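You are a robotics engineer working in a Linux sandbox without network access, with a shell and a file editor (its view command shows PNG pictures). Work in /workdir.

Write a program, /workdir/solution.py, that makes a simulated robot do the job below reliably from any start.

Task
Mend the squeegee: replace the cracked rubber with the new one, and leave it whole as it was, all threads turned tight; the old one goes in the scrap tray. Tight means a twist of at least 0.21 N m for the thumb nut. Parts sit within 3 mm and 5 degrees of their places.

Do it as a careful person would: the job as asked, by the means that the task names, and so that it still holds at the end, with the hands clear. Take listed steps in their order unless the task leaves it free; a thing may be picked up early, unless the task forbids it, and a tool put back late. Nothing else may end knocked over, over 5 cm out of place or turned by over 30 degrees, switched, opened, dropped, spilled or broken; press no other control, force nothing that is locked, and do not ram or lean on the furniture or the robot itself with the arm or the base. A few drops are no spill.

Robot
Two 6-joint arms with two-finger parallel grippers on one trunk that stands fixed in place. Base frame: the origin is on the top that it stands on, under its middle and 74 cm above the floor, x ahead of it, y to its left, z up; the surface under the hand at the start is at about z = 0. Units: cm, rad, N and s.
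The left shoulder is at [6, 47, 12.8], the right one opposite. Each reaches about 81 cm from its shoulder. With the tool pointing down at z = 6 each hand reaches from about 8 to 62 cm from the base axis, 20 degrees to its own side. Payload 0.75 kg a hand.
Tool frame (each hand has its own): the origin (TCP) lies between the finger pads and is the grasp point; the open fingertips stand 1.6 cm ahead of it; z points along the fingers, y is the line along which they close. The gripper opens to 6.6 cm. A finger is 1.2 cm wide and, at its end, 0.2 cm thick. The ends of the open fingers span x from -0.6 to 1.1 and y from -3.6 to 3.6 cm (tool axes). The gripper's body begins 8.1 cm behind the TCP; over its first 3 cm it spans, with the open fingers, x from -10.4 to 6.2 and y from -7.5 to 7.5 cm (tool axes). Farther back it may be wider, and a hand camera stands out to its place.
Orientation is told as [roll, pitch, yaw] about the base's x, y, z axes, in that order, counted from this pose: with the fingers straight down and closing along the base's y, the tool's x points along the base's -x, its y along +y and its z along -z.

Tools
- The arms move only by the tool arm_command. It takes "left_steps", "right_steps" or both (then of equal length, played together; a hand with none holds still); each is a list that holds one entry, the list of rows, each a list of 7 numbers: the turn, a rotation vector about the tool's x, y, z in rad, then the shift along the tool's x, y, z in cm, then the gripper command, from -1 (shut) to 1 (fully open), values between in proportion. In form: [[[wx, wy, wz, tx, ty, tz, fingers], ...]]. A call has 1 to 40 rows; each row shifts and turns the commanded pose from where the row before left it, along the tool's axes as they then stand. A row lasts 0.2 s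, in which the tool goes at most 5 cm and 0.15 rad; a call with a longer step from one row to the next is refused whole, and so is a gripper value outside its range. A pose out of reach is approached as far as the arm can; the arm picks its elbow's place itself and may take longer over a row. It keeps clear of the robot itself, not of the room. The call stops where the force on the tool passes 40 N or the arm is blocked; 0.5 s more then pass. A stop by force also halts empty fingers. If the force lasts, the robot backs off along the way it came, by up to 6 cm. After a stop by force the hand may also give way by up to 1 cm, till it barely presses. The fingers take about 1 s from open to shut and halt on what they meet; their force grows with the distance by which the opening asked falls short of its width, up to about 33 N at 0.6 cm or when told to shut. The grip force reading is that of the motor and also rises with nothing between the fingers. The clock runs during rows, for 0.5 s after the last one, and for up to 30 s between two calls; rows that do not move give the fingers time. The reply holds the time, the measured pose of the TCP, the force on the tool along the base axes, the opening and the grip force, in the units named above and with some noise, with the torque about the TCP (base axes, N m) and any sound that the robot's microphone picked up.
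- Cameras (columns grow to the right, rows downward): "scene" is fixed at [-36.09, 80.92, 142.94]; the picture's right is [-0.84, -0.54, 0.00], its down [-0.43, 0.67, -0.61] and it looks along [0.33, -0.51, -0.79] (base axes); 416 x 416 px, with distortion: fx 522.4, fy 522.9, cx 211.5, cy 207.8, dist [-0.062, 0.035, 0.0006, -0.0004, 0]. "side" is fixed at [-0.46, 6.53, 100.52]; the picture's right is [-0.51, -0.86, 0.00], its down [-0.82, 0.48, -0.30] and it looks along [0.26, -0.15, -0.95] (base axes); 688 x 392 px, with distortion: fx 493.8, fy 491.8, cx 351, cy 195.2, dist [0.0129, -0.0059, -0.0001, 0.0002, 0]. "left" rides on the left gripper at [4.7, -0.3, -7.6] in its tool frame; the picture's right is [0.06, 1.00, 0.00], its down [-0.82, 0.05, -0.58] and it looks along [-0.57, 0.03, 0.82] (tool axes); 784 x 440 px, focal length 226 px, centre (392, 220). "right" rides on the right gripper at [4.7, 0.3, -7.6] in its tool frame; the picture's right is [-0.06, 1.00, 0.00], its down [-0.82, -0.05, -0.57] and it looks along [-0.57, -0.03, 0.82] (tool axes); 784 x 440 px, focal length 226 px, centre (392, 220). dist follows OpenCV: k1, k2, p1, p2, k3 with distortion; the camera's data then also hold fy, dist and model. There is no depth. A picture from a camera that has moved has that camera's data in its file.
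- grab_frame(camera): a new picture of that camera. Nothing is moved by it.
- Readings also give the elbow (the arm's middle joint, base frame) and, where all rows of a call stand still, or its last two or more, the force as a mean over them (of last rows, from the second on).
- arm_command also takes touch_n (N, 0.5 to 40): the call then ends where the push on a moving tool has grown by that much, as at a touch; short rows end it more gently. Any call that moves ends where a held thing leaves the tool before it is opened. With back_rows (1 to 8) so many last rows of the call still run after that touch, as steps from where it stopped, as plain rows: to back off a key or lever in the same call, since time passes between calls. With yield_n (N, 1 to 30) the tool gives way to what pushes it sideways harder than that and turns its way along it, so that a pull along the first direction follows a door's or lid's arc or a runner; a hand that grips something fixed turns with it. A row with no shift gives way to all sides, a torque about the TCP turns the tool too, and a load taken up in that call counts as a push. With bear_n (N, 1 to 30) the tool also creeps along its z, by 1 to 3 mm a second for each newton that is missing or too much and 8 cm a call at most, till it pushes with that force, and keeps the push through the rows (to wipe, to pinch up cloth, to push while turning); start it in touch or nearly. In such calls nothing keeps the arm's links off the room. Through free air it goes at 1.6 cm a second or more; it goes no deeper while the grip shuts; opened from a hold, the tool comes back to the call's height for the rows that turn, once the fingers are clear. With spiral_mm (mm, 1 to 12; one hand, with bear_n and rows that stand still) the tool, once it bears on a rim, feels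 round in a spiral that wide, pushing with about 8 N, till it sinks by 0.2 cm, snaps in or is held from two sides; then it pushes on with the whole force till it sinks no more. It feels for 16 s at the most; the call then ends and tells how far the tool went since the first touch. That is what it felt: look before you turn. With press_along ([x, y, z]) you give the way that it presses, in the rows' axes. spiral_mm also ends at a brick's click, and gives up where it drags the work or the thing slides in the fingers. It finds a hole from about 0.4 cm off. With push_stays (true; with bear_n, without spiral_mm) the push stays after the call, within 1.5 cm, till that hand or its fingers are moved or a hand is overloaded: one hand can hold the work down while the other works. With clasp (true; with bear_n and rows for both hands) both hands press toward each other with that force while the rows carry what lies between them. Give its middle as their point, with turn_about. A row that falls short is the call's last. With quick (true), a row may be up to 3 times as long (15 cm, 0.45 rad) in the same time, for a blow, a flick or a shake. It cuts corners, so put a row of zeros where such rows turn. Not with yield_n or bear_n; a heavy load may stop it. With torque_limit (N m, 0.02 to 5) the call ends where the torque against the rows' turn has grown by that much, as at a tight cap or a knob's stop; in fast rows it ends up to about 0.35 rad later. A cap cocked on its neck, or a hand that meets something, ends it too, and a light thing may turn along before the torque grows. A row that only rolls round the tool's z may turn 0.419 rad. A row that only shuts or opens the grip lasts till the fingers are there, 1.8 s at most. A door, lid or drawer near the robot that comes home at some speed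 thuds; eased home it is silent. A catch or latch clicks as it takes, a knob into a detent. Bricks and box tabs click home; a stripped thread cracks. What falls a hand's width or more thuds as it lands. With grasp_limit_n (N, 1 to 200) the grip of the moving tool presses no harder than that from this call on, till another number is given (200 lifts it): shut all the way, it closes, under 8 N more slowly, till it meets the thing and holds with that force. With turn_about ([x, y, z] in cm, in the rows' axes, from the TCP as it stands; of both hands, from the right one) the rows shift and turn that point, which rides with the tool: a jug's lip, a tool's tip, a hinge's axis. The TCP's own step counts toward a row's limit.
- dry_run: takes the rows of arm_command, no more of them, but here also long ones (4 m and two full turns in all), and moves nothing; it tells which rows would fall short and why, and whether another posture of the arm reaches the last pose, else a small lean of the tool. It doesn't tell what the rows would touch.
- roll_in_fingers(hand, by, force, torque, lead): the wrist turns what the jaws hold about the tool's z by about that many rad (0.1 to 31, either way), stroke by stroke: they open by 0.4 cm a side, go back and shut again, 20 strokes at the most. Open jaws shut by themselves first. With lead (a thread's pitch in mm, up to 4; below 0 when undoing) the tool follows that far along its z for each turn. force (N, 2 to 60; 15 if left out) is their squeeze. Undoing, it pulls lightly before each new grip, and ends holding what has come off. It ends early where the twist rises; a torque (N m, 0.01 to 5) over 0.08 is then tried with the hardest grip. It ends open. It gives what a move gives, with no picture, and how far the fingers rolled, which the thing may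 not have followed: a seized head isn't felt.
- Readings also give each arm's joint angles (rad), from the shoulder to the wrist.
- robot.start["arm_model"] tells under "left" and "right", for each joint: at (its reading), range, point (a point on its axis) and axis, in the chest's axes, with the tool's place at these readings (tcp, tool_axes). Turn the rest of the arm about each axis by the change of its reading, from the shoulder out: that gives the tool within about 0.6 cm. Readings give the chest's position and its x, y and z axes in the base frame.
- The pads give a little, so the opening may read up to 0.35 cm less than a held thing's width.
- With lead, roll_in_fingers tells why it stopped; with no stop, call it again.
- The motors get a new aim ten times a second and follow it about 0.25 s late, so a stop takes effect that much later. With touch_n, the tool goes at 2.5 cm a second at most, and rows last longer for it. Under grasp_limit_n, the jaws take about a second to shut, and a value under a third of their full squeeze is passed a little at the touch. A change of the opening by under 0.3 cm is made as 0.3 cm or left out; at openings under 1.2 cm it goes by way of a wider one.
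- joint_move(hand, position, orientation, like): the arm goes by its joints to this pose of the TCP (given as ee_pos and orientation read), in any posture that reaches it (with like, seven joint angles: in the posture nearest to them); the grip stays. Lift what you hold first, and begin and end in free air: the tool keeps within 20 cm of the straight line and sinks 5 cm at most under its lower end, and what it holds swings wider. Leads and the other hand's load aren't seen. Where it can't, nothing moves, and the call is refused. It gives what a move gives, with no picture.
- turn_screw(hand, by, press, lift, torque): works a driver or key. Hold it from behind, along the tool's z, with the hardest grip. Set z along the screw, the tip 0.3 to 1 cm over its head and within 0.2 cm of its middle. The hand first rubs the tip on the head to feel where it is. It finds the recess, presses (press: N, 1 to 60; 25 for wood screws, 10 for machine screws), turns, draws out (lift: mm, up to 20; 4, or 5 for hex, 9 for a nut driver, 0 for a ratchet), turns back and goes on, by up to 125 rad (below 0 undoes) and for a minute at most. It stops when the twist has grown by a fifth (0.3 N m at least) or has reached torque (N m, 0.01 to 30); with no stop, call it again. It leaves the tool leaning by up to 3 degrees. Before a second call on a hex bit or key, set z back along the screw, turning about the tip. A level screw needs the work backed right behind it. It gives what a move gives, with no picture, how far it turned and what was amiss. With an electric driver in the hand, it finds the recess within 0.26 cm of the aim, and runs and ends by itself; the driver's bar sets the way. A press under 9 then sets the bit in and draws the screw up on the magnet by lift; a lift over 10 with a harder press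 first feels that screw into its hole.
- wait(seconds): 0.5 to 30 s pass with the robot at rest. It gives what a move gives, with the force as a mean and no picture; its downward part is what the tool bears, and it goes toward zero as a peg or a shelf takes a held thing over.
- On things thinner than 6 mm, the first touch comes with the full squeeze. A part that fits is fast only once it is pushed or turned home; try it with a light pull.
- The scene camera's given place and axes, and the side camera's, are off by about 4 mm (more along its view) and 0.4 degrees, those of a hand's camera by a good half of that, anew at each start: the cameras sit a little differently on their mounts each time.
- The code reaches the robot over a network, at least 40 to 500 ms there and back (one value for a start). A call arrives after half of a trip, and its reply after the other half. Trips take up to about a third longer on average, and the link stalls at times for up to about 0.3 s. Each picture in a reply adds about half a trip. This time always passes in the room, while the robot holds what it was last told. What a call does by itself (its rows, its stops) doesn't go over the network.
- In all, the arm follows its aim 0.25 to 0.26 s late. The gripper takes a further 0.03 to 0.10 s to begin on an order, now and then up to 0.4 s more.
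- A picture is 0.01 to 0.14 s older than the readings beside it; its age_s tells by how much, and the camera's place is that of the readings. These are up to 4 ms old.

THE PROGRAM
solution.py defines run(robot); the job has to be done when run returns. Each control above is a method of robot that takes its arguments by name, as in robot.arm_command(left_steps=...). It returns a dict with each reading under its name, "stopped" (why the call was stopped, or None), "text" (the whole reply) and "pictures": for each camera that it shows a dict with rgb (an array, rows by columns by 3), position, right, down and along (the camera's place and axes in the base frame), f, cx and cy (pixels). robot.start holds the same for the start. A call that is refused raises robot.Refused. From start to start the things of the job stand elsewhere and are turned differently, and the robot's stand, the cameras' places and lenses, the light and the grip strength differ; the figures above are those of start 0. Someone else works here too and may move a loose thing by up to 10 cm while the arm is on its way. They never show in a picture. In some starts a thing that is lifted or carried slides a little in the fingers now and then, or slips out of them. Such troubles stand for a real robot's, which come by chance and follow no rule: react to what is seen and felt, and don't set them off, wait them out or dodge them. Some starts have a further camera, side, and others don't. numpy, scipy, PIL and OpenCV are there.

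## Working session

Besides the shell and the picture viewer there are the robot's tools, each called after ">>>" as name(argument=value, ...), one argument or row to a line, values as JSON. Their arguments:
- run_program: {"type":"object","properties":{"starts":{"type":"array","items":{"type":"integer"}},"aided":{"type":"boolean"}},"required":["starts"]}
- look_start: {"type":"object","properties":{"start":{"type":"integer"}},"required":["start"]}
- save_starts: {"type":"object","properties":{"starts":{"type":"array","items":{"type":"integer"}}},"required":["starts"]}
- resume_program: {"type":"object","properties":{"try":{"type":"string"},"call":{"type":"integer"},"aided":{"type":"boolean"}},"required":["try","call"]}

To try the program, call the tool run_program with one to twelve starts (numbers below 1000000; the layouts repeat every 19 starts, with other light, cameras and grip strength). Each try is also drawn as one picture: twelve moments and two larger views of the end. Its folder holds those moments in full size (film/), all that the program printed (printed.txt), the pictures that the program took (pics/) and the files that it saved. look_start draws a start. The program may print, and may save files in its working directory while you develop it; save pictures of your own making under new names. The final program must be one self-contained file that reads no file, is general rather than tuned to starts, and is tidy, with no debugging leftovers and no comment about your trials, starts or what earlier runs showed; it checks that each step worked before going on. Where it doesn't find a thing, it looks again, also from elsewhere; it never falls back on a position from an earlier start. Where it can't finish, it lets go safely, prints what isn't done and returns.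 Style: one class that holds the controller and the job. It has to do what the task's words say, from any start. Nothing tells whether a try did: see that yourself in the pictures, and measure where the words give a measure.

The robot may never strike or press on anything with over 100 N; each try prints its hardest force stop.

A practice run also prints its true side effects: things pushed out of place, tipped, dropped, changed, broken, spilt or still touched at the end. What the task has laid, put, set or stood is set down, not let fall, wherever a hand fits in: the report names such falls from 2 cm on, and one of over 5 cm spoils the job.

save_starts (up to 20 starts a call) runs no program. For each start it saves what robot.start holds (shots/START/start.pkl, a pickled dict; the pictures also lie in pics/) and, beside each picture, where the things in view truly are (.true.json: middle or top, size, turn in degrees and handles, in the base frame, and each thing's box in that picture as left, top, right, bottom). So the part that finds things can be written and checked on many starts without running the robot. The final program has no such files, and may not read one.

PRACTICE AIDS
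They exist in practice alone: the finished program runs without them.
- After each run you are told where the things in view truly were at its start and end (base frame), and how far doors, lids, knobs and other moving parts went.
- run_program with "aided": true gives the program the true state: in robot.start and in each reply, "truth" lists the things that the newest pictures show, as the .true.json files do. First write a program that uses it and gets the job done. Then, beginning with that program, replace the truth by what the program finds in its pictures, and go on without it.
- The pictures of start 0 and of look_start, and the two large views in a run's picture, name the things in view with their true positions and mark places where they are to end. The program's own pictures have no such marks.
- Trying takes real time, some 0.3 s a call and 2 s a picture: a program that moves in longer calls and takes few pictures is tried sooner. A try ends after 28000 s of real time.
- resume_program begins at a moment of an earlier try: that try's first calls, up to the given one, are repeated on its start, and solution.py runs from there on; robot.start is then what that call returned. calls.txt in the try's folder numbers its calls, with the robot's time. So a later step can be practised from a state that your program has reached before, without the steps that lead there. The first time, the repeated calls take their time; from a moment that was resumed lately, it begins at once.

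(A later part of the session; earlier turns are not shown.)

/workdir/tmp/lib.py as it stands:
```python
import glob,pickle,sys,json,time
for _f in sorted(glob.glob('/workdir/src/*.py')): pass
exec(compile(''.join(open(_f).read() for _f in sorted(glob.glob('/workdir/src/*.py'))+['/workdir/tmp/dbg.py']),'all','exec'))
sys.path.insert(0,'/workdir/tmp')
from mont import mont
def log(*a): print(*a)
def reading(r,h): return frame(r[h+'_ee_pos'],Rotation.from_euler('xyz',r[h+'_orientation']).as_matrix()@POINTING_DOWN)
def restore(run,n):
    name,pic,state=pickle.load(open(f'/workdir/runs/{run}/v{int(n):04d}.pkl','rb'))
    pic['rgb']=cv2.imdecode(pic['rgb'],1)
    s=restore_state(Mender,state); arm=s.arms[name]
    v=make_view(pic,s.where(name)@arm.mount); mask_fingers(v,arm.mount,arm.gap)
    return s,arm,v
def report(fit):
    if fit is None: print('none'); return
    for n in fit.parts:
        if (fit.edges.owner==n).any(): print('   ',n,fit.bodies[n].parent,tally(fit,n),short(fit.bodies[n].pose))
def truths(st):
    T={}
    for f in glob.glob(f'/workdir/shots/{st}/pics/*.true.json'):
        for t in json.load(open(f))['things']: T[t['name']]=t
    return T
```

```bash
cd /workdir; cat tmp/keep.py; echo ------; cat tmp/mock.py; echo -----; cat tmp/dbg.py; echo ----; cat tmp/probe1.py | head -70; cat tmp/lg.sh
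```

```text
exec(open('/workdir/tmp/lib.py').read())
import collections
D=pickle.load(open('/workdir/runs/024_start7/map.pkl','rb'))
class R: start=pickle.load(open('/workdir/shots/7/start.pkl','rb'))
J=Mender(R)
g=collections.defaultdict(list)
for p,name,x,y,z,yaw,b,why,sh in D:
    c=POSTS[p][:2]; r=np.hypot(x-c[0],y-c[1])
    g[p,name,b,z].append((round(np.degrees(wrap(yaw-b))),r,J.clearance(J.arms[name],x,y,z,yaw),why))
for k,v in g.items():
    print(k,' '.join((f'{a}:' if k[3]==1.9 else '')+(f'{r:.1f}' if len(sys.argv)<2 else f'{c:+.1f}')+('' if 'body' in w else '*') for a,r,c,w in v))
------
"""Kinematic stand-in with ideal vision: checks the job's logic and planning only."""
exec(open('/workdir/tmp/lib.py').read())
class Refused(Exception): pass
class Mock:
    Refused=Refused
    def __init__(s,st):
        s.start=pickle.load(open(f'/workdir/shots/{st}/start.pkl','rb')); d=s.start
        chest=frame(d["chest position"], np.array(d["chest axes"]).T)
        s.ch={h:make_chain(d['arm_model'][h],chest) for h in HANDS}; s.q={h:s.ch[h].at.copy() for h in HANDS}; s.gap={h:6.6 for h in HANDS}
        s.t=0; s.n=0; s.job=None; s.tz=0; s.bad=[]
    def reply(s,stopped=None):
        r={'stopped':stopped}
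        for h in HANDS:
            a=np.zeros(7); a[JOINTS]=s.q[h]; r[h+'_joint angles']=a; r[h+'_ee_pos']=forward(s.ch[h],s.q[h])[0][:3,3]; r[h+'_finger_gap']=s.gap[h]; r[h+'_ft_torque']=[0,0,s.tz]
        return r
    def grab_frame(s,camera): s.t+=.3; return {'pictures':s.start['pictures']}
    def arm_command(s,torque_limit=None,bear_n=None,spiral_mm=None,**k):
        (key,rows),=k.items(); h=key[:-6]; s.t+=.8+.2*len(rows[0]); s.n+=1; J=s.job; stop=None; s.tz=0
        for r in rows[0]:
            P=forward(s.ch[h],s.q[h])[0]@twist(np.r_[r[3:6],r[:3]]); q0=s.q[h]
            if abs(np.array(r[:6])).max()>0: s.q[h],short=solve(s.ch[h],P,s.q[h])
            if abs(s.q[h][5])>3.05 or s.q[h][2]<0.3: s.bad.append(('joint',s.q[h].round(2).tolist()))
            B=J.board; J.board=None; g=J.clearance(J.arms[h],*P[:3,3],heading(P)); J.board=B
            if g<-0.5: s.bad.append(('post',round(g,1),P[:2,3].round(0).tolist()))
            if s.leaf is not None:
                L=carry(inverse(P),s.leaf)
                def bd(lo,hi): return np.linalg.norm(np.maximum(np.maximum(np.array(lo)-L,L-np.array(hi)),0),axis=1).min()
                d=min(bd((-10.4,-7.5,-12),(6.2,7.5,-8.1)),bd((-4,-4,-24),(4,4,-8)),bd((3,-3,-14),(9,3,-6)),bd((-3,-5,-8),(3,5,1.7)),bd((-9,-2.7,1),(9,2.7,2)) if J.held_by(J.arms[h]) in ('old','new','strip') else 99)
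                if d<s.near[0]: s.near=(round(d,1),h,P[:3,3].round(0).tolist(),round(np.degrees(wrap(heading(P)))),J.notes[-1:] )
            want=3.3*(r[6]+1)
            near=[n for n in ('nut0','nut1','strip','old','new') if min(np.linalg.norm(J.grip_pose(n,0,k)[:3,3]-P[:3,3]) for k in ((0,) if n in NUTS else (0,-3,3,-6,6)))<(2.8 if n in NUTS else .6) or J.on(n)==h]
            s.gap[h]=max(want,SHAPES[near[0]].width-.2) if near else want
            if near and want==0 and near[0] in NUTS and J.on(near[0])=='handle':
                b=J.bodies[near[0]]; z=b.pose[2,3]-HANDS[h]*(s.q[h][5]-q0[5])*PITCH/2/np.pi
                b.pose=raised(SEATS[near[0]],np.clip(z,2.6,3.32)-2.6)
                if z<2.6:
                    s.tz=.5
                    if torque_limit: stop='torque'; break
        return s.reply(stop)
class Ideal(Mender):
    def view_from(s,arm): return None
    def match(s,arm,view,root,guess=None): return Record(bodies=s.bodies)
    def accept(s,arm,fit): pass
    def sight(s,arm,name): return True
    def shows(s,arm,*n): return True
    def leads(s,name): yield s.truth[name]
    def fixed_views(s): return s.views
    def room_map(s):
        s.wide=super().room_map(); return s.wide
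    def plan(s,*a):
        r=super().plan(*a); s.notes.append(f'{a[0]}:{r[0].arm.name[0]}'+('' if r[1] else '*')+(str(r[0].shift) if r[0].shift else '')+(f'({r[0].start+min(r[0].end,99)*r[1]:.0f})' if r[0].start+min(r[0].end,99)*r[1]>5 else '')); return r
    def free_spot(s,arm,name,goals):
        r=super().free_spot(arm,name,goals); s.spots.append((name,r)); return r
    def stroke_range(s,nut):
        r=super().stroke_range(nut); s.notes.append(f'{nut}:{r[0].name[0]}[{r[1]:.1f},{r[2]:.1f}]'); return r
agreement=lambda fit,name:1.0
def one(st):
    m=Mock(st); J=Ideal(m); m.job=J; T=truths(st); J.notes=[]; J.spots=[]
    P=lambda t:flat(*t.get('centre',t.get('top'))[:2],0,np.radians(t['yaw']))
    J.truth={'handle':P(T['clamp strip']),'new':P(T['new rubber']),'tray':P(T['scrap'])}
    if st in (3,5,10): T['squeegee leaflet']={3:dict(centre=[53.6,-8.6],yaw=-90),5:dict(centre=[59.8,-3.5],yaw=-90),10:dict(centre=[59.2,1.5],yaw=-85)}[st]
    m.leaf=None; m.near=(99,)
    if 'squeegee leaflet' in T:
        u,v=[a.ravel() for a in np.meshgrid(np.linspace(-21,21,29),np.linspace(0,1,20))]
        m.leaf=carry(P(T['squeegee leaflet']),np.c_[u,-9.6+15*v,26.6*v])
    J.views=[make_view(p,camera_pose(p)) for c,p in m.start['pictures'].items() if c in ('scene',)]
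    J.run(); print(st,'t',round(m.t),'calls',m.n,' '.join(J.notes[:-2]).replace('[-2.9,2.9]',''),min(m.bad,default=''),len(m.bad),'LEAF',float(m.near[0]),*m.near[1:3],flush=True)
    im=np.repeat((np.clip(J.wide,0,11)*10).astype(np.uint8)[...,None],3,2)
    def box(P,b,c):
        q=(carry(P,[(b[0],b[2],0),(b[1],b[2],0),(b[1],b[3],0),(b[0],b[3],0)])[:,:2]-CELLS[0,0])/CELL
        cv2.polylines(im,[q[:,::-1].round().astype(np.int32)],True,c,1)
    for n,p in J.truth.items(): box(p,J.footprint(n),(255,160,0))
    if 'squeegee leaflet' in T: box(P(T['squeegee leaflet']),(-21,21,-9.6,9.6),(255,255,255))
    for x,y,r in POSTS: box(flat(x,y),(-r*.9,r*.9)*2,(0,0,0))
    for n,p in J.spots: box(p,SHAPES[n].box,(0,255,255) if n in NUTS else (0,255,0) if n=='strip' else (0,0,255))
    return im[::-1,::-1].copy()
if __name__=='__main__':
    from multiprocessing import Pool
    sts=[int(a) for a in sys.argv[1:]] or range(19)
    mont(Pool(2).map(one,sts),5,'/workdir/tmp/m1.png',labels=list(sts))
-----

import pickle, time, traceback
np.set_printoptions(precision=3, suppress=True, linewidth=200)
def log(*a):
    with open('log.txt', 'a') as f: print(*a, file=f)
def draw(view,fit,S=2):
    im=cv2.resize(np.clip(view.rgb,0,255).astype(np.uint8)[...,::-1],None,fx=S,fy=S,interpolation=cv2.INTER_CUBIC)
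    m=cv2.resize(view.clear,None,fx=S,fy=S)<.5
    im[m]=im[m]*np.array([1,.7,.7])
    e=getattr(fit,'edges',None)
    if e is not None:
        for i,p in enumerate(e.pixel):
            cv2.circle(im,(int((p[0]+.5)*S*16-8),int((p[1]+.5)*S*16-8)),20,(255,255,0) if e.met[i] else (255,0,255),-1,cv2.LINE_AA,4)
    return im
class Spy:
    def __init__(s, robot, n=0):
        s.robot=robot; s.start=robot.start; s.Refused=robot.Refused; s.n=n; s.last=robot.start; s.pic=None; s.truth=None
    def __getattr__(s, name):
        f=getattr(s.robot,name)
        def call(**k):
            s.n+=1
            r=f(**k)
            if name=='grab_frame':
                s.pic=r['pictures'][k['camera']]; s.truth=r.get('truth'); log(f'#{s.n} grab',k['camera']); return r
            if name=='dry_run': return r
            s.last=r
            h='left' if ('left_steps' in k or k.get('hand')=='left') else 'right'
            o={a:b for a,b in k.items() if not a.endswith('_steps')}
            extra=[l for l in r['text'].split('\n') if not l.startswith(('time','left','right','chest'))]
            log(f'#{s.n} t={r["time"]} {h[0]}',len(k[h+'_steps'][0]) if h+'_steps' in k else name,o or '','pos',r[h+'_ee_pos'],'q6',r[h+'_joint angles'][6],'F',r[h+'_contact_force'],'Tz',r[h+'_ft_torque'][2],'gap',r[h+'_finger_gap'],r[h+'_gripper_force'],'STOP' if r['stopped'] else '',r['stopped'] or '',extra or '')
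            return r
        return call
def short(P):
    return np.r_[P[:3,3],np.degrees(Rotation.from_matrix(P[:3,:3]).as_euler('xyz'))].round(2).tolist()
def tally(fit,n):
    e=fit.edges; own=e.owner==n
    return '+'.join(f'{e.met[own&(e.lengthwise==w)].sum()}/{(own&(e.lengthwise==w)).sum()}' for w in (True,False))
def state_of(s):
    d={k:v for k,v in vars(s).items() if k!='robot'}
    d['bodies']={n:Record(**{**vars(b),'shape':b.shape and True}) for n,b in s.bodies.items()}
    return pickle.dumps(d)
def restore_state(cls,data,robot=None):
    s=cls.__new__(cls); vars(s).update(pickle.loads(data)); s.robot=robot
    vars(s).setdefault('fallen',set()); vars(s).setdefault('board',None); vars(s).setdefault('failed_grips',[]); vars(s).setdefault('unchecked',['handle','tray'])
    for n,b in s.bodies.items():
        vars(b).setdefault('rest',b.pose)
        if b.shape: b.shape=rubber(SHAPES[n].paint,min(s.arms[b.parent].gap+.05,5.5)) if n in ('old','new') and b.parent in HANDS else SHAPES[n]
    return s
class Debug(Mender):
    def view_from(s,arm):
        v=super().view_from(arm)
        pic=dict(s.robot.pic); pic['rgb']=cv2.imencode('.png',pic['rgb'],[cv2.IMWRITE_PNG_COMPRESSION,1])[1]
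        pickle.dump((arm.name,pic,state_of(s)),open(f'v{s.robot.n:04d}.pkl','wb'))
        for t in s.robot.truth or []:
            if 'leaflet' not in t['name'] and 'centre' in t: log('      TRUE',t['name'],t.get('centre'),t.get('yaw'),t.get('tilt'),t.get('foot_top_z'))
        return v
    def match(s,arm,view,root,guess=None):
        fit=super().match(arm,view,root,guess)
        if fit is None: log('   fit',root,'NONE'); return fit
        log('   fit',root,'guess' if guess is not None else '',{n:tally(fit,n) for n in fit.parts},'tool',fit.steps[:6].round(2))
        return fit
    def accept(s,arm,fit):
        super().accept(arm,fit)
        for n in fit.parts:
            if (fit.edges.owner==n).any():
                b=s.bodies[n]
                log('      ',n,b.parent,short(b.pose),*(['on handle',short(inverse(s.where('handle'))@s.where(n))] if b.parent==arm.name and 'handle' in fit.parts else []))
    def move(s,arm,pose,*a,**k):
        super().move(arm,pose,*a,**k)
        m=untwist(inverse(pose)@s.where(arm.name))
        log('     to',pose[:3,3].round(2),'miss',(m[:3]*10).round(1),'mm',(m[3:]*1e3).round(0))
def _traced(name):
    f=getattr(Mender,name)
    def g(s,*a,**k):
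        words=[getattr(x,'name',x) if not isinstance(x,(np.ndarray,list)) and not callable(x) else '..' for x in a]
        log(f'== {name}',*words,f'@{s.robot.n}')
        if name in ('find','unscrew','take_off','deliver','screw_down','recover','inspect'): open(f's{s.robot.n:04d}.pkl','wb').write(state_of(s))
        try: r=f(s,*a,**k)
        except Trouble as e:
            if not getattr(e,'told',0): log('!! TROUBLE in',name,e); e.told=1
            raise
        if name in ('free_spot',): log('   ->',short(r))
        if name=='plan': log('   ->',r[0].arm.name,round(heading(r[0].tool),2),'shift',r[0].shift,'cost',round(r[0].start,1),round(r[0].end,1),r[1])
        if name in ('sinks','stroke_range','sight','comes_off','nip_up'): log('   ->',[getattr(x,'name',x) for x in r] if isinstance(r,tuple) else r)
        return r
    setattr(Debug,name,g)
for _n in ('inspect','lose','find','unscrew','take_off','deliver','screw_down','recover','plan','free_spot','approach','set_down','peek','slip_on','stroke_range','sight','comes_off','nip_up','sinks'): _traced(_n)
def run(robot):
    if RESUME: restore_state(Debug,open(RESUME[0],'rb').read(),Spy(robot,RESUME[1])).run()
    else: Debug(Spy(robot)).run()
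----

import re, pickle
def run(robot):
    m=Mender(robot); out=[]
    for a in m.arms.values(): m.park(a)
    def dry(arm,poses,g):
        P=[forward(arm.chain,arm.aim)[0]]+poses; rows=[]
        for a,b in zip(P,P[1:]):
            w=untwist(inverse(a)@b); rows.append([*map(float,w[3:]),*map(float,w[:3]),g])
        try: r=robot.dry_run(**{arm.name+'_steps':[rows]})
        except robot.Refused as e: return None,str(e),0
        t=r.get(arm.name+' hand would fall short')
        g=t and re.search(r'\(row (\d+): ([^;]*); short by (\S+)',t)
        return (int(g.group(1)),g.group(2),float(g.group(3))) if g else (None,t,0)
    for name,bs in (('right',(-0.7,0.0)),('left',(0.3,))):
     arm=m.arms[name]
     for b in bs:
      for z in (1.9,3.0,4.8,7.0,8.7,13):
        for rel in np.radians(np.arange(-150,151,30)):
            u=np.array([np.cos(b),np.sin(b)]); rs=np.r_[20,20,np.arange(16,2.4,-0.5)]
            bb=m.bearing(arm,*(11*u))
            poses=[downward((*(20*u),z+3),bb+rel/2)]+[downward((*(r*u),z),bb+rel) for r in rs[1:]]
            k,why,sh=dry(arm,poses,1.0)
            if k: out.append((0,name,*((rs[k-1]+sh)*u),z,bb+rel,b,why,sh))
    arm=m.arms['right']; c=arm.shoulder[:2]
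    for b in (0.0,0.35,0.7,0.95,1.3):
      for z in (1.9,3.0,4.8,5.6,7.0,8.7):
        for rel in np.radians(np.arange(-150,151,30)):
            u=np.array([np.cos(b),np.sin(b)]); rs=np.r_[25,25,np.arange(21,7.4,-0.5)]
            poses=[downward((*(c+25*u),z+3),b+rel/2)]+[downward((*(c+r*u),z),b+rel) for r in rs[1:]]
            k,why,sh=dry(arm,poses,1.0)
            if k: out.append((2,'right',*(c+(rs[k-1]+sh)*u),z,b+rel,b,why,sh))
    pickle.dump(out,open('map.pkl','wb'))
#!/bin/bash
# lg.sh run from to [pattern to drop]
awk -v a=$2 -v b=$3 '/^#[0-9]+ /{n=substr($1,2)+0} n>=a && n<=b' /workdir/runs/$1/log.txt | grep -vE "${4:-TRUE}" | cut -c1-210
```

```bash
cd /workdir; cat src/d_vision.py
```

```text
# ---------------------------------------------------------------- pictures

# Outline of a finger, y counted from its pad: along the back, across the tip, along the far side.
FINGER = np.array([[1.382, 1.608, -1.5], [0.778, 0.024, 1.723], [-0.207, -0.007, 1.627], [-1.919, 0.474, -3.0]])
KNUCKLE = np.array([[2.80, 0.3, -4.85], [2.80, 9.0, -4.85], [0.0, 9.0, -6.0], [-2.5, 0.5, -4.5]])


def camera_pose(picture):
    axes = np.column_stack([picture["right"], picture["down"], picture["along"]])
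    return frame(picture["position"], Rotation.from_matrix(axes).as_matrix())


def project(view, points):
    """Pixels of points given in the camera's frame."""
    x, y = (points[..., :2] / np.maximum(points[..., 2:], 0.05)).transpose(-1, *range(points.ndim - 1))
    k1, k2, p1, p2, k3 = view.dist
    r2 = np.minimum(x * x + y * y, 1.5)
    scale = 1 + r2 * (k1 + r2 * (k2 + r2 * k3))
    return np.stack([view.fx * (x * scale + 2 * p1 * x * y + p2 * (r2 + 2 * x * x)) + view.cx,
                     view.fy * (y * scale + 2 * p2 * x * y + p1 * (r2 + 2 * y * y)) + view.cy], -1)


def sample(image, pixels):
    """The image at any array of pixels; zero outside it."""
    grid = pixels.reshape(-1, pixels.shape[-2], 2).astype(np.float32)
    values = cv2.remap(image, grid[..., 0], grid[..., 1], cv2.INTER_LINEAR)
    return values.reshape(pixels.shape[:-1] + image.shape[2:])


def make_view(picture, pose):
    """A picture with its lens and, for each paint, how likely each pixel is to show it."""
    rgb = picture["rgb"].astype(np.float32)
    view = Record(rgb=cv2.GaussianBlur(rgb, (0, 0), 0.6), clear=np.ones(rgb.shape[:2], np.float32),
                  fx=picture["f"], fy=picture.get("fy", picture["f"]), cx=picture["cx"] - 0.5, cy=picture["cy"] - 0.5,
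                  dist=picture.get("dist", np.zeros(5)), pose=pose)
    logs = np.log(cv2.GaussianBlur(rgb, (0, 0), 0.8) + 8)
    chroma = logs[..., [0, 2]] - logs[..., 1:2]
    top = np.stack(np.meshgrid(np.arange(0.0, 60), np.arange(-50.0, 50), [0.0]), -1)[:, :, 0]
    on_top = project(view, carry(inverse(view.pose), top))
    tints = sample(chroma, on_top)[sample(view.rgb, on_top).mean(-1) > 70]
    tints = tints[np.linalg.norm(tints, axis=-1) < 0.25]
    if len(tints) > 20:
        chroma -= np.median(tints, axis=0)
    likely = []
    for start, end, width in PAINTS.values():
        start, span = np.float32(start), np.float32(end) - np.float32(start)
        share = np.clip((chroma - start) @ span / (span @ span), 0, 1)
        likely.append(np.exp(-((chroma - start - share[..., None] * span) ** 2).sum(-1) / (2 * width ** 2)))
    view.paint = np.array(likely) / (np.sum(likely, axis=0) + np.float32(0.01))
    view.light = logs.mean(-1)
    return view


def finger_points(points, gap, side):
    return (points + (0, gap / 2, 0)) * (1, side, 1)


def mask_fingers(view, mount, gap):
    """Mark what the hand's own fingers hide."""
    wedge = np.array([FINGER[1] + 2 * (FINGER[0] - FINGER[1]), FINGER[1], FINGER[2], KNUCKLE[3]])
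    for side in (1, -1):
        for outline in (wedge, KNUCKLE):
            pixels = project(view, carry(inverse(mount), finger_points(outline, gap, side)))
            cv2.fillPoly(view.clear, [pixels.round().astype(np.int32)], 0.0)
    view.clear[int(view.clear.shape[0] * 0.85):] = 0
    view.clear = cv2.erode(view.clear, np.ones((3, 3), np.uint8))


def blanked(view, outlines):
    """A copy of a view in which whatever lies within each of these sets of points counts as hidden."""
    view = Record(**{**vars(view), "clear": view.clear.copy()})
    for points in outlines:
        local = carry(inverse(view.pose), points)
        if local[:, 2].max() > 2:
            cv2.fillConvexPoly(view.clear, cv2.convexHull(project(view, local[local[:, 2] > 2]).astype(np.int32)), 0.0)
    return view


def peak(strength, score, steps):
    """Per row: the step of best score, refined by the strength round it, and that score."""
    rows = np.arange(len(score))[:, None]
    best = np.clip(score.argmax(1), 3, len(steps) - 4)[:, None] + np.arange(-3, 4)
    weight = np.maximum(strength[rows, best], 0) ** 2 + 1e-9
    return (weight * steps[best]).sum(1) / weight.sum(1), score.max(1)


def fit_mount(view, gap, mount):
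    """Where the camera really sits on the hand, from the fingers' outlines."""
    spread, offset = np.array([0.25] * 3 + [0.004] * 3), np.zeros(6)
    lines = [(finger_points(FINGER[i] + np.linspace(*span)[:, None] * (FINGER[i + 1] - FINGER[i]), gap, side), side)
             for side in (1, -1) for i, span in enumerate(((0.1, 0.97, 25), (0.2, 0.8, 8), (0.03, 0.9, 25)))]

    def pixels(step):
        back = inverse(frame(mount[:3, 3] + step[:3], mount[:3, :3] @ twist(step)[:3, :3]))
        return [project(view, carry(back, points)) for points, _ in lines]

    for reach in (24, 16, 8, 4, 3):
        steps, targets, normals, good = np.arange(-reach, reach + 0.1, 0.5), [], [], []
        for (_, side), at in zip(lines, pixels(offset)):
            normal = unit(at[-1] - at[0])[::-1] * (-side, side)
            bright = sample(view.rgb, at[:, None] + steps[:, None] * normal).mean(-1)
            rise = np.gradient(bright, axis=1)
            shift, score = peak(rise, rise / (bright + 20) * (bright < 170), steps)
            targets.append(at + shift[:, None] * normal)
            normals.append(np.broadcast_to(normal, at.shape))
            good.append(score > 0.04)
        targets, normals, good = map(np.concatenate, (targets, normals, good))

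        def misses(step):
            return ((targets - np.concatenate(pixels(step))) * normals).sum(1)

        for scale in (reach / 2, reach / 4, reach / 8, reach / 8):
            miss = misses(offset)
            slope = np.column_stack([(miss - misses(offset + 1e-5 * axis)) / 1e-5 for axis in np.eye(6)])
            weight = good / (1 + (miss / scale) ** 2) ** 2 / 0.4 ** 2
            offset = offset + np.linalg.solve(slope.T @ (slope * weight[:, None]) + np.diag(spread ** -2),
                                              slope.T @ (weight * miss) - offset / spread ** 2)
    return frame(mount[:3, 3] + offset[:3], mount[:3, :3] @ twist(offset)[:3, :3])


# ---------------------------------------------------------------- fitting shapes to a picture

def lineage(bodies, name):
    return [] if name is None else [name] + lineage(bodies, bodies[name].parent)


def placed(bodies, name):
    """A body's pose in the base frame."""
    body = bodies[name]
    return body.pose if body.parent is None else placed(bodies, body.parent) @ body.pose


def cast(seen, rays):
    """Depth and paint of the first solid on each ray from the camera; the bare top counts as grey."""
    depth, paint = np.full(len(rays), np.inf), np.zeros(len(rays), int)
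    for solids, pose in seen:
        origin, local = inverse(pose)[:3, 3], rays @ pose[:3, :3]
        for solid in solids:
            rate = local @ solid.normals.T
            reach = (solid.offsets - solid.normals @ origin) / np.where(abs(rate) < 1e-9, 1e-9, rate)
            enter, leave = np.where(rate < 0, reach, 0).max(1), np.where(rate >= 0, reach, np.inf).min(1)
            surface = leave if solid.hollow else enter
            hit = (enter < leave) & (surface < depth)
            depth[hit], paint[hit] = surface[hit], PAINT_NAMES.index(solid.paint)
    return depth, paint


def outline(view, bodies):
    """The edge samples that the camera should see, in its frame, with the paints inside and outside."""
    back = inverse(placed(bodies, "camera"))
    poses = {name: back @ placed(bodies, name) for name, body in bodies.items() if body.shape}
    tables = []
    for name, pose in poses.items():
        edges = bodies[name].shape.edges
        point = carry(pose, edges["point"])
        along, face, other = (edges[key] @ pose[:3, :3].T for key in ("along", "face", "other"))
        facing, flank, lip = (face * point).sum(1), ~edges["face"].any(1), edges["kind"] != OUTLINE
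        out = unit(np.cross(along, point))
        out *= np.where(flank | ((out * np.where(lip[:, None], other, face + other)).sum(1) > 0), 1, -1)[:, None]
        keep = np.where(lip, facing < 0, flank | (facing * (other * point).sum(1) < 0)) & (point[:, 2] > 2)
        tables.append((np.full(keep.sum(), name), (point + out * edges["radius"][:, None])[keep], along[keep],
                       out[keep], edges["paint"][keep], edges["kind"][keep], edges["lengthwise"][keep]))
    owner, point, along, out, inside, kind, lengthwise = (np.concatenate(column) for column in zip(*tables))
    pixel = project(view, point)
    normal = unit(project(view, point + 0.01 * along) - pixel)[:, ::-1] * (1, -1)
    normal *= np.sign(((project(view, point + 0.01 * out) - pixel) * normal).sum(1))[:, None]
    solids, step = [(bodies[name].shape.solids, pose) for name, pose in poses.items()], out * point[:, 2:] / view.fx
    distance = np.linalg.norm(point, axis=1)
    near, inner = cast(solids, unit(point - 1.5 * step))
    far, outside = cast(solids, unit(point + 1.5 * step))
    keep = (np.minimum(near, far) > distance - np.where(kind == OUTLINE, 0.9, 0.4)) & (inner == inside)
    keep &= (kind != OUTLINE) | (outside != inside)
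    keep &= sample(view.clear, pixel[:, None] + np.array([[-2.5], [0.0], [2.5]]) * normal[:, None]).min(1) > 0.99
    return Record(owner=owner[keep], point=point[keep], pixel=pixel[keep], normal=normal[keep],
                  inside=inside[keep], outside=outside[keep], hole=kind[keep] == HOLE, lengthwise=lengthwise[keep])


def find_edges(view, edges, reach):
    """How far along its normal each expected edge lies in the picture, and how clearly it shows."""
    steps = np.arange(-reach - 3, reach + 3.1, 0.5)
    pixels = edges.pixel[:, None] + steps[:, None] * edges.normal[:, None]
    paints, rows = np.array([sample(paint, pixels) for paint in view.paint]), np.arange(len(pixels))
    kernel = np.float32([[1, 1, 1, 1, 0, 0, 0, -1, -1, -1, -1]]) / 4
    colours = sample(view.rgb, pixels)
    darker, fading, falling = (cv2.filter2D(profile, -1, kernel, borderType=cv2.BORDER_REPLICATE) for profile in
                               (np.log(colours + 8), paints[edges.inside, rows], paints[edges.outside, rows]))
    within = np.roll(paints[edges.inside, rows], 4, axis=1)
    change = np.where((edges.inside == edges.outside)[:, None], np.minimum(2 * abs(darker).max(-1), 0.7) * within,
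                      (fading - falling) / 2)
    change = np.where(edges.hole[:, None], np.maximum(np.minimum(1.5 * abs(darker.mean(-1)), 1), fading), change)
    strength = np.linalg.norm(np.gradient(colours, axis=1), axis=-1)
    clear = cv2.erode(sample(view.clear, pixels), np.ones((1, 7), np.uint8)) > 0.99
    score = change * strength / (strength + 8) * clear * (abs(steps) <= reach) * (1 - 0.4 * (steps / reach) ** 2)
    return peak(strength, score, steps)


def fit_scene(view, bodies, free, doubt):
    """Move the free bodies, whose joint covariance is `doubt`, till their outlines meet the picture's edges.

    `free` holds their expected poses. Gives the bodies, their steps from there, the covariance left and the edge samples.
    """
    stiffness = np.linalg.inv(doubt)

    def steps():
        return np.concatenate([untwist(inverse(pose) @ bodies[name].pose) for name, pose in free.items()])

    for reach in (14, 12, 8, 5, 3, 2, 2):
        edges = outline(view, bodies)
        if len(edges.point) == 0:
            return None
        shift, score = find_edges(view, edges, reach)
        pull = np.column_stack([((project(view, edges.point + 1e-4 * axis) - edges.pixel) * edges.normal).sum(1) / 1e-4
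                                for axis in np.eye(3)])
        back, slopes = inverse(placed(bodies, "camera")), []
        for name in free:
            pose = back @ placed(bodies, name)
            riders = [owner for owner in bodies if name in lineage(bodies, owner)]
            sign = np.isin(edges.owner, riders).astype(float) - ("camera" in riders)
            lever = np.cross(edges.point - pose[:3, 3], pull)
            slopes.append(sign[:, None] * np.c_[pull @ pose[:3, :3], lever @ pose[:3, :3]])
        slope = np.hstack(slopes)
        trust, step = np.clip(score * 3 - 0.2, 0, 1) / 0.7 ** 2, np.zeros(len(doubt))
        for scale in np.geomspace(reach, max(0.8, reach / 4), 5):
            weight = trust / (1 + ((shift - slope @ step) / scale) ** 2) ** 2 / max(1.0, scale) ** 2
            firmness = slope.T @ (slope * weight[:, None]) + stiffness
            step = np.linalg.solve(firmness, slope.T @ (weight * shift) - stiffness @ steps())
        for name, part in zip(free, step.reshape(-1, 6)):
            bodies[name].pose = bodies[name].pose @ twist(part)
    edges.met = (trust > 0.3) & (abs(shift - slope @ step) < 1.2)
    return Record(bodies=bodies, steps=steps(), doubt=np.linalg.inv(firmness), edges=edges)


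def agreement(fit, name):
    """The share of the expected edges of a part, with all on it, that were met.

    Of a loose part, the edges along it and those across it count apart, and the lesser share is given.
    """
    if fit is None:
        return 0.0
    own = np.isin(fit.edges.owner, [each for each in fit.bodies if name in lineage(fit.bodies, each)])
    groups = [own] if fit.bodies[name].parent == "handle" else [own & fit.edges.lengthwise, own & ~fit.edges.lengthwise]
    return min([fit.edges.met[group].mean() for group in groups if group.sum() >= 15], default=0.0) * (own.sum() >= 30)


# ---------------------------------------------------------------- searching the top

CELL = 0.5
CELLS = np.stack(np.meshgrid(np.arange(-15, 80, CELL), np.arange(-75, 75, CELL), indexing="ij"), -1)


def from_above(view, image, height, cells):
    """A layer of a view as it lies at that height over these cells of the top; zero where they are hidden."""
    local = carry(inverse(view.pose), np.dstack([cells, np.full(cells.shape[:2], height)]))
    ahead = local[..., 2] > 0.3 * np.linalg.norm(local, axis=-1)
    return sample((image * view.clear).astype(np.float32), project(view, local)) * ahead


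def evidence_for(view, paint):
    """For each pixel, how much it speaks for (+) or against (-) a paint."""
    return (2 * view.paint[PAINT_NAMES.index(paint)] - 1) * (view.light > 3.5)


def window_round(allowed, margin):
    return tuple(slice(max(used.min() - margin, 0), used.max() + margin + 1) for used in np.nonzero(allowed))


def in_range(view):
    """The cells that a camera sees steeply enough."""
    return np.linalg.norm(CELLS - view.pose[:2, 3], axis=-1) < 1.8 * view.pose[2, 3]


def usual_light(view):
    """How bright the bare top is."""
    light, grey = (from_above(view, layer, 0.0, CELLS) for layer in (view.light, evidence_for(view, "grey")))
    return np.median(light[(grey > 0) & (light > 4) & (np.linalg.norm(CELLS - (25, 0), axis=-1) < 35)])


def not_bare(view):
    """The cells that show neither the bare top nor something as dark as the robot."""
    light, grey = (from_above(view, layer, 0.0, CELLS) for layer in (view.light, evidence_for(view, "grey")))
    return (grey < -0.2) & (light > usual_light(view) - 0.6) & in_range(view)


def search_board(views):
    """The pose at which the rim of the leaflet's board is brighter than what lies round it, and its score."""
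    layers = [(view, cv2.dilate(view.light, np.ones((3, 3), np.uint8)), usual_light(view)) for view in views]
    best = (np.array([48.0, 0.0, -np.pi / 2]), 0.0)
    for span, step, inset in (((24, 42, 0.7), (1.5, 1.5, 0.07), 1.6), ((3, 3, 0.1), (0.5, 0.5, 0.02), 0.8)):
        xs, ys, yaws = (np.arange(mid - far, mid + far + 0.01, near) for mid, far, near in zip(best[0], span, step))
        places, best = np.stack(np.meshgrid(xs, ys, [0.0]), -1).reshape(-1, 1, 3), (best[0], 0.0)
        for yaw in yaws:
            score = 0.0
            for view, paper, usual in layers:
                inside, outside = (sample(image, project(view, carry(inverse(view.pose), places + carry(flat(yaw=yaw), rim))))
                                   for image, rim in ((paper, board_rim(inset)), (view.light, board_rim(-inset))))
                score = score + np.clip(inside - np.maximum(outside, usual - 0.1), 0, 0.25).mean(1) * 4 / len(views)
            if score.max() > best[1]:
                best = (np.r_[places[score.argmax(), 0, :2], yaw], score.max())
    return flat(*best[0][:2], yaw=best[0][2]), best[1]


def search(view, patches, allowed):
    """The flat pose, in an allowed cell, at which the patches (paint, height, x0, x1, y0, y1) best explain the view.

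    Also gives its score, 1 at best. A patch counts for its paint inside it and against that paint round it.
    """
    half = int((np.abs([patch[2:] for patch in patches]).max() * 1.35 + 2) / CELL)
    x, y = np.meshgrid(*[np.arange(-half, half + 1) * CELL] * 2, indexing="ij")
    cells, allowed = (grid[window_round(allowed, half)] for grid in (CELLS, allowed))
    maps = [from_above(view, evidence_for(view, paint), height, cells) for paint, height, *_ in patches]
    best = (None, -np.inf)
    symmetric = len(patches) == 1 and sum(patches[0][4:]) == 0
    for yaw in np.arange(45 if symmetric else 90) * np.pi / 45:
        u, v = x * np.cos(yaw) + y * np.sin(yaw), y * np.cos(yaw) - x * np.sin(yaw)
        score, area = 0.0, 0.0
        for evidence, (_, _, x0, x1, y0, y1) in zip(maps, patches):
            outside = np.maximum(np.maximum(x0 - u, u - x1), np.maximum(y0 - v, v - y1))
            inner = np.clip(0.5 - outside / CELL, 0, 1).astype(np.float32)
            border = ((outside > 0.6) & (outside < 2.0)).astype(np.float32)
            score = (score + cv2.filter2D(np.where(evidence > 0, evidence, 0.5 * evidence), -1, inner)
                     - cv2.filter2D(np.maximum(evidence, 0), -1, border))
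            area += inner.sum()
        score = np.where(allowed, score / area, -np.inf)
        cell = np.unravel_index(score.argmax(), score.shape)
        if score[cell] > best[1]:
            best = (flat(*cells[cell], yaw=yaw), score[cell])
    return best


def search_holes(view, height, allowed):
    """Like `search`, for a bar as grey as the top: the best pair of dark spots as far apart as the studs."""
    cells, allowed = (cv2.resize(grid[window_round(allowed, 12)].astype(np.float32), None, fx=4, fy=4) for grid in (CELLS, allowed))
    light, grey = (from_above(view, layer, height, cells) for layer in (view.light, view.paint[PAINT_NAMES.index("grey")]))
    ring = cv2.circle(np.zeros((15, 15), np.uint8), (7, 7), 7, 1)
    depth = np.where((cv2.erode(grey, ring) > 0.3) & (light > 2), cv2.erode(light, ring) - cv2.blur(light, (3, 3)), 0)
    spots = np.argwhere((depth > 0.12) & (depth == cv2.dilate(depth, np.ones((9, 9), np.uint8))))
    best = (None, -np.inf)
    for pair in combinations(spots, 2):
        rows, columns = np.transpose(pair)
        first, second = cells[rows, columns]
        score = min(*depth[rows, columns], 0.6) - (np.linalg.norm(second - first) - 2 * STUD_X) ** 2 / 3
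        if score > best[1] and allowed[rows.sum() // 2, columns.sum() // 2] > 0.5:
            best = (flat(*(first + second) / 2, yaw=np.arctan2(*(second - first)[::-1])), score)
    return best


def box_distance(points, box):
    """How far points lie outside (+) or inside (-) the box (x0, x1, y0, y1), seen from above."""
    x, y = (np.maximum(box[2 * i] - points[..., i], points[..., i] - box[2 * i + 1]) for i in (0, 1))
    return np.hypot(np.maximum(x, 0), np.maximum(y, 0)) + np.minimum(np.maximum(x, y), 0)
```

```bash
cd /workdir; python tmp/keep.py; echo; python tmp/keep.py c
```

```text
(0, 'right', -0.7, 1.9) -23:7.4 7:8.5 37:8.1 67:10.4 97:10.3 127:10.0 157:7.6 -173:12.0 -143:8.1 -113:10.4 -83:10.2
(0, 'right', -0.7, 3.0) 7.2 7.3 7.8 9.8 9.8 9.3 6.9 11.7 7.6 9.8 9.8
(0, 'right', -0.7, 4.8) 6.9 6.9 7.3 9.1 9.0 8.6 6.3 11.2 7.4 9.1 9.0
(0, 'right', -0.7, 7.0) 4.6 6.3 5.4 8.0 7.9 7.4 4.6 10.5 7.5 8.0 7.8
(0, 'right', -0.7, 8.7) 4.3 5.8 5.1 7.1 7.3 6.8 3.8 10.1 7.5 6.9 7.3
(0, 'right', -0.7, 13) 3.6 3.9 4.2 5.1 6.1 5.9 3.3 9.0 7.4 4.6 6.3
(0, 'right', 0.0, 1.9) -66:10.3 -36:8.1 -6:7.8 24:7.5 54:9.7 84:10.2 114:10.3 144:8.1 174:11.7 -156:9.2 -126:9.7
(0, 'right', 0.0, 3.0) 9.8 7.8 7.2 7.0 9.2 9.6 9.6 7.6 11.3 8.7 9.1
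(0, 'right', 0.0, 4.8) 9.1 7.3 6.6 6.7 8.4 8.9 9.0 6.8 10.8 8.0 8.4
(0, 'right', 0.0, 7.0) 7.9 5.3 5.9 5.0 7.2 7.9 7.9 5.2 10.1 7.4 7.1
(0, 'right', 0.0, 8.7) 7.1 4.9 5.4 4.4 6.5 7.1 6.9 4.4 9.6 7.0 6.2
(0, 'right', 0.0, 13) 5.4 4.0 2.9 4.7 5.6 5.3 8.2 5.4 4.5
(0, 'left', 0.3, 1.9) 109:10.4 139:9.0 169:11.7 -161:10.5 -131:9.5 -101:10.3 -71:10.4 -41:8.9 -11:8.1 19:7.7 49:9.5
(0, 'left', 0.3, 3.0) 9.8 8.4 11.4 10.1 8.9 9.8 9.9 8.5 7.3 6.6 9.0
(0, 'left', 0.3, 4.8) 9.0 7.4 10.8 9.4 7.9 8.9 9.0 7.9 6.5 6.0 8.3
(0, 'left', 0.3, 7.0) 8.0 6.1 10.2 8.5 6.8 8.0 8.0 6.2 5.9 4.2 6.8
(0, 'left', 0.3, 8.7) 7.0 5.2 9.6 7.7 5.7 7.2 7.2 5.8 5.3 3.4 6.2
(0, 'left', 0.3, 13) 5.4 3.0 8.3 5.1 4.7 5.7 5.4 3.9 4.9
(2, 'right', 0.0, 1.9) -150:15.6 -120:16.7 -90:16.8 -60:17.0 -30:15.9 0:13.4 30:15.8 60:16.7 90:16.8 120:16.9 150:15.9
(2, 'right', 0.0, 3.0) 15.5 16.6 16.6 17.0 15.9 13.3 15.7 16.6 16.7 16.9 15.8
(2, 'right', 0.0, 4.8) 14.8 16.0 16.3 16.3 14.9 12.4 14.7 16.0 16.3 16.5 15.1
(2, 'right', 0.0, 5.6) 14.4 15.6 15.9 16.0 14.7 12.3 14.5 15.7 16.0 16.0 14.7
(2, 'right', 0.0, 7.0) 13.7 14.8 15.3 15.3 14.2 12.0 14.0 14.9 15.3 15.2 13.9
(2, 'right', 0.0, 8.7) 12.7 13.8 14.3 14.4 13.5 11.8 13.2 14.0 14.4 14.3 13.1
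(2, 'right', 0.35, 1.9) -150:16.1 -120:17.7 -90:17.3 -60:17.4 -30:15.0 0:13.5 30:16.2 60:17.7 90:17.2 120:17.4 150:15.0
(2, 'right', 0.35, 3.0) 16.0 17.6 17.2 17.4 15.1 13.5 16.2 17.6 17.1 17.2 14.9
(2, 'right', 0.35, 4.8) 15.2 17.0 16.8 16.3 14.0 12.6 15.2 16.9 16.8 16.5 14.2
(2, 'right', 0.35, 5.6) 14.8 16.5 16.5 16.1 13.7 12.5 14.9 16.6 16.4 16.0 13.7
(2, 'right', 0.35, 7.0) 14.1 15.7 15.8 15.4 13.2 12.3 14.4 15.9 15.7 15.1 13.0
(2, 'right', 0.35, 8.7) 13.2 14.6 15.0 14.5 12.6 12.0 13.9 15.0 15.0 14.1 12.0
(2, 'right', 0.7, 1.9) -150:15.6 -120:17.9 -90:17.5 -60:17.9 -30:15.8 0:13.1 30:15.7 60:18.0 90:17.5 120:17.9 150:15.7
(2, 'right', 0.7, 3.0) 15.4 17.8 17.3 17.9 15.8 13.0 15.7 18.0 17.3 17.8 15.6
(2, 'right', 0.7, 4.8) 14.7 17.1 17.0 17.0 14.7 12.3 14.6 17.1 16.9 17.1 14.8
(2, 'right', 0.7, 5.6) 14.4 16.7 16.6 16.7 14.5 12.1 14.4 16.6 16.5 16.7 14.5
(2, 'right', 0.7, 7.0) 13.7 15.8 16.1 16.0 14.2 11.9 14.1 16.0 16.0 15.8 13.9
(2, 'right', 0.7, 8.7) 13.0 14.7 15.3 15.2 13.6 11.7 13.6 15.1 15.3 14.8 13.1
(2, 'right', 0.95, 1.9) -150:14.9 -120:17.6 -90:17.4 -60:17.8 -30:16.2 0:13.5 30:15.0 60:17.7 90:17.4 120:17.8 150:16.1
(2, 'right', 0.95, 3.0) 14.7 17.5 17.2 17.8 16.2 13.5 14.9 17.6 17.2 17.7 15.9
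(2, 'right', 0.95, 4.8) 13.9 16.7 16.9 17.0 15.1 12.6 13.7 16.7 16.9 17.0 15.2
(2, 'right', 0.95, 5.6) 13.5 16.3 16.5 16.6 14.9 12.5 13.6 16.2 16.5 16.5 14.8
(2, 'right', 0.95, 7.0) 13.0 15.4 15.8 15.9 14.5 12.2 13.3 15.5 15.9 15.7 14.1
(2, 'right', 0.95, 8.7) 12.3 14.3 15.1 15.1 13.8 11.9 12.9 14.7 15.1 14.8 13.3
(2, 'right', 1.3, 1.9) -150:15.7 -120:16.5 -90:16.7 -60:16.9 -30:15.9 0:13.3 30:15.7 60:16.5 90:16.7 120:16.9 150:15.8
(2, 'right', 1.3, 3.0) 15.7 16.5 16.6 16.9 15.9 13.2 15.7 16.5 16.6 16.8 15.7
(2, 'right', 1.3, 4.8) 15.2 16.1 16.2 16.3 14.9 12.4 14.9 16.0 16.2 16.3 15.0
(2, 'right', 1.3, 5.6) 14.8 15.7 15.8 15.9 14.6 12.2 14.6 15.8 15.9 15.8 14.5
(2, 'right', 1.3, 7.0) 14.0 14.9 15.1 15.2 14.0 12.0 14.1 15.0 15.2 15.0 13.8
(2, 'right', 1.3, 8.7) 13.0 14.1 14.2 14.2 13.4 11.6 13.5 14.1 14.4 14.1 12.9

(0, 'right', -0.7, 1.9) -23:-1.4 7:+0.2 37:-1.7 67:-0.6 97:-0.4 127:-1.5 157:-5.4 -173:-0.5 -143:-4.7 -113:-0.6 -83:-0.5
(0, 'right', -0.7, 3.0) -1.2 -0.6 -1.6 -0.8 -0.6 -1.7 -5.7 -0.4 -4.6 -0.8 -0.6
(0, 'right', -0.7, 4.8) -0.8 -0.3 -1.3 -0.9 -0.7 -1.6 -5.6 -0.3 -4.1 -0.9 -0.7
(0, 'right', -0.7, 7.0) -2.2 -0.2 -2.1 -1.1 -1.0 -1.8 -5.9 -0.2 -3.2 -1.1 -1.1
(0, 'right', -0.7, 8.7) -1.9 -0.1 -1.7 -0.9 -1.0 -1.7 -5.6 +0.0 -2.6 -1.0 -1.0
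(0, 'right', -0.7, 13) -1.0 -0.4 -0.9 -0.9 -0.7 -0.9 -4.3 +0.4 -1.2 -1.4 -0.5
(0, 'right', 0.0, 1.9) -66:-0.7 -36:-1.7 -6:-0.4 24:-1.3 54:-1.7 84:-0.5 114:-0.7 144:-4.7 174:-0.8 -156:-4.0 -126:-1.7
(0, 'right', 0.0, 3.0) -0.8 -1.5 -0.7 -1.4 -1.7 -0.7 -1.0 -4.6 -0.8 -4.1 -1.8
(0, 'right', 0.0, 4.8) -0.8 -1.3 -0.6 -1.1 -1.7 -0.8 -0.9 -4.5 -0.6 -4.1 -1.7
(0, 'right', 0.0, 7.0) -1.1 -2.1 -0.5 -1.8 -1.9 -1.0 -1.1 -4.7 -0.6 -3.9 -2.0
(0, 'right', 0.0, 8.7) -0.8 -1.9 -0.5 -1.8 -1.9 -1.2 -0.9 -4.5 -0.5 -3.6 -2.1
(0, 'right', 0.0, 13) -0.7 -0.3 -1.7 -1.5 -1.2 -0.8 -0.4 -3.4 -2.0
(0, 'left', 0.3, 1.9) 109:-0.7 139:-3.6 169:-0.9 -161:-2.5 -131:-2.4 -101:-0.6 -71:-0.7 -41:-1.5 -11:-0.3 19:-0.9 49:-1.9
(0, 'left', 0.3, 3.0) -0.9 -3.6 -0.8 -2.4 -2.4 -0.7 -0.8 -1.4 -0.7 -1.6 -1.9
(0, 'left', 0.3, 4.8) -1.1 -3.6 -0.8 -2.5 -2.6 -0.9 -1.1 -1.3 -0.8 -1.5 -1.7
(0, 'left', 0.3, 7.0) -1.3 -3.7 -0.6 -2.6 -2.6 -1.1 -1.3 -1.8 -0.6 -2.4 -1.9
(0, 'left', 0.3, 8.7) -1.5 -3.7 -0.6 -2.7 -2.8 -1.2 -1.4 -1.5 -0.6 -2.6 -1.7
(0, 'left', 0.3, 13) -0.5 -3.6 -0.4 -3.7 -2.1 -1.1 -0.5 -0.5 -1.1
(2, 'right', 0.0, 1.9) -150:-6.4 -120:-2.5 -90:-1.4 -60:-1.9 -30:-1.9 0:-2.3 30:-2.0 60:-2.2 90:-1.4 120:-2.4 150:-6.1
(2, 'right', 0.0, 3.0) -6.1 -2.2 -1.2 -1.5 -1.5 -2.0 -1.7 -1.9 -1.1 -2.0 -5.8
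(2, 'right', 0.0, 4.8) -6.1 -2.1 -0.9 -1.6 -1.8 -2.3 -1.9 -1.9 -0.9 -1.7 -5.8
(2, 'right', 0.0, 5.6) -6.1 -2.2 -1.0 -1.6 -1.7 -2.1 -1.8 -1.9 -0.9 -1.8 -5.9
(2, 'right', 0.0, 7.0) -6.2 -2.4 -1.1 -1.8 -1.6 -1.9 -1.8 -2.2 -1.1 -2.0 -6.1
(2, 'right', 0.0, 8.7) -6.5 -2.7 -1.5 -2.0 -1.6 -1.5 -1.9 -2.4 -1.4 -2.2 -6.2
(2, 'right', 0.35, 1.9) -150:-5.9 -120:-1.7 -90:-0.9 -60:-1.5 -30:-2.7 0:-2.2 30:-1.6 60:-1.2 90:-1.0 120:-1.9 150:-6.9
(2, 'right', 0.35, 3.0) -5.6 -1.4 -0.6 -1.1 -2.2 -1.8 -1.3 -0.9 -0.7 -1.7 -6.6
(2, 'right', 0.35, 4.8) -5.7 -1.3 -0.4 -1.6 -2.6 -2.1 -1.5 -1.0 -0.4 -1.7 -6.6
(2, 'right', 0.35, 5.6) -5.8 -1.4 -0.4 -1.5 -2.5 -1.9 -1.5 -1.0 -0.5 -1.8 -6.7
(2, 'right', 0.35, 7.0) -5.9 -1.6 -0.6 -1.7 -2.5 -1.6 -1.4 -1.2 -0.7 -2.1 -6.8
(2, 'right', 0.35, 8.7) -6.1 -2.0 -0.8 -1.9 -2.4 -1.3 -1.3 -1.5 -0.8 -2.4 -7.1
(2, 'right', 0.7, 1.9) -150:-6.4 -120:-1.5 -90:-0.7 -60:-1.0 -30:-2.0 0:-2.6 30:-2.1 60:-0.9 90:-0.7 120:-1.5 150:-6.3
(2, 'right', 0.7, 3.0) -6.2 -1.2 -0.5 -0.6 -1.6 -2.3 -1.7 -0.5 -0.5 -1.2 -6.0
(2, 'right', 0.7, 4.8) -6.2 -1.2 -0.2 -0.9 -1.9 -2.4 -2.0 -0.8 -0.3 -1.2 -6.1
(2, 'right', 0.7, 5.6) -6.1 -1.2 -0.3 -0.9 -1.8 -2.3 -1.9 -1.0 -0.4 -1.2 -6.0
(2, 'right', 0.7, 7.0) -6.2 -1.5 -0.3 -1.1 -1.6 -2.0 -1.7 -1.1 -0.4 -1.5 -6.1
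(2, 'right', 0.7, 8.7) -6.3 -1.9 -0.5 -1.3 -1.5 -1.6 -1.5 -1.4 -0.5 -1.8 -6.2
(2, 'right', 0.95, 1.9) -150:-7.0 -120:-1.7 -90:-0.8 -60:-1.1 -30:-1.6 0:-2.2 30:-2.7 60:-1.2 90:-0.8 120:-1.6 150:-5.9
(2, 'right', 0.95, 3.0) -6.8 -1.5 -0.6 -0.7 -1.3 -1.8 -2.4 -0.9 -0.6 -1.3 -5.7
(2, 'right', 0.95, 4.8) -6.8 -1.5 -0.3 -0.9 -1.6 -2.1 -2.8 -1.2 -0.3 -1.3 -5.7
(2, 'right', 0.95, 5.6) -6.9 -1.6 -0.4 -1.0 -1.5 -1.9 -2.6 -1.4 -0.4 -1.4 -5.8
(2, 'right', 0.95, 7.0) -6.9 -1.9 -0.6 -1.2 -1.3 -1.7 -2.4 -1.6 -0.5 -1.6 -5.9
(2, 'right', 0.95, 8.7) -6.9 -2.2 -0.7 -1.4 -1.4 -1.4 -2.1 -1.8 -0.7 -1.8 -6.0
(2, 'right', 1.3, 1.9) -150:-6.3 -120:-2.7 -90:-1.5 -60:-2.0 -30:-1.9 0:-2.4 30:-2.1 60:-2.4 90:-1.5 120:-2.4 150:-6.2
(2, 'right', 1.3, 3.0) -5.9 -2.3 -1.2 -1.6 -1.5 -2.1 -1.7 -2.0 -1.2 -2.1 -5.9
(2, 'right', 1.3, 4.8) -5.7 -2.0 -1.0 -1.6 -1.8 -2.3 -1.8 -1.9 -1.0 -1.9 -5.9
(2, 'right', 1.3, 5.6) -5.8 -2.1 -1.1 -1.7 -1.8 -2.2 -1.8 -1.8 -1.0 -2.0 -6.0
(2, 'right', 1.3, 7.0) -6.0 -2.3 -1.3 -1.9 -1.8 -1.9 -1.7 -2.1 -1.2 -2.2 -6.2
(2, 'right', 1.3, 8.7) -6.3 -2.4 -1.6 -2.2 -1.7 -1.7 -1.6 -2.3 -1.4 -2.4 -6.3
```

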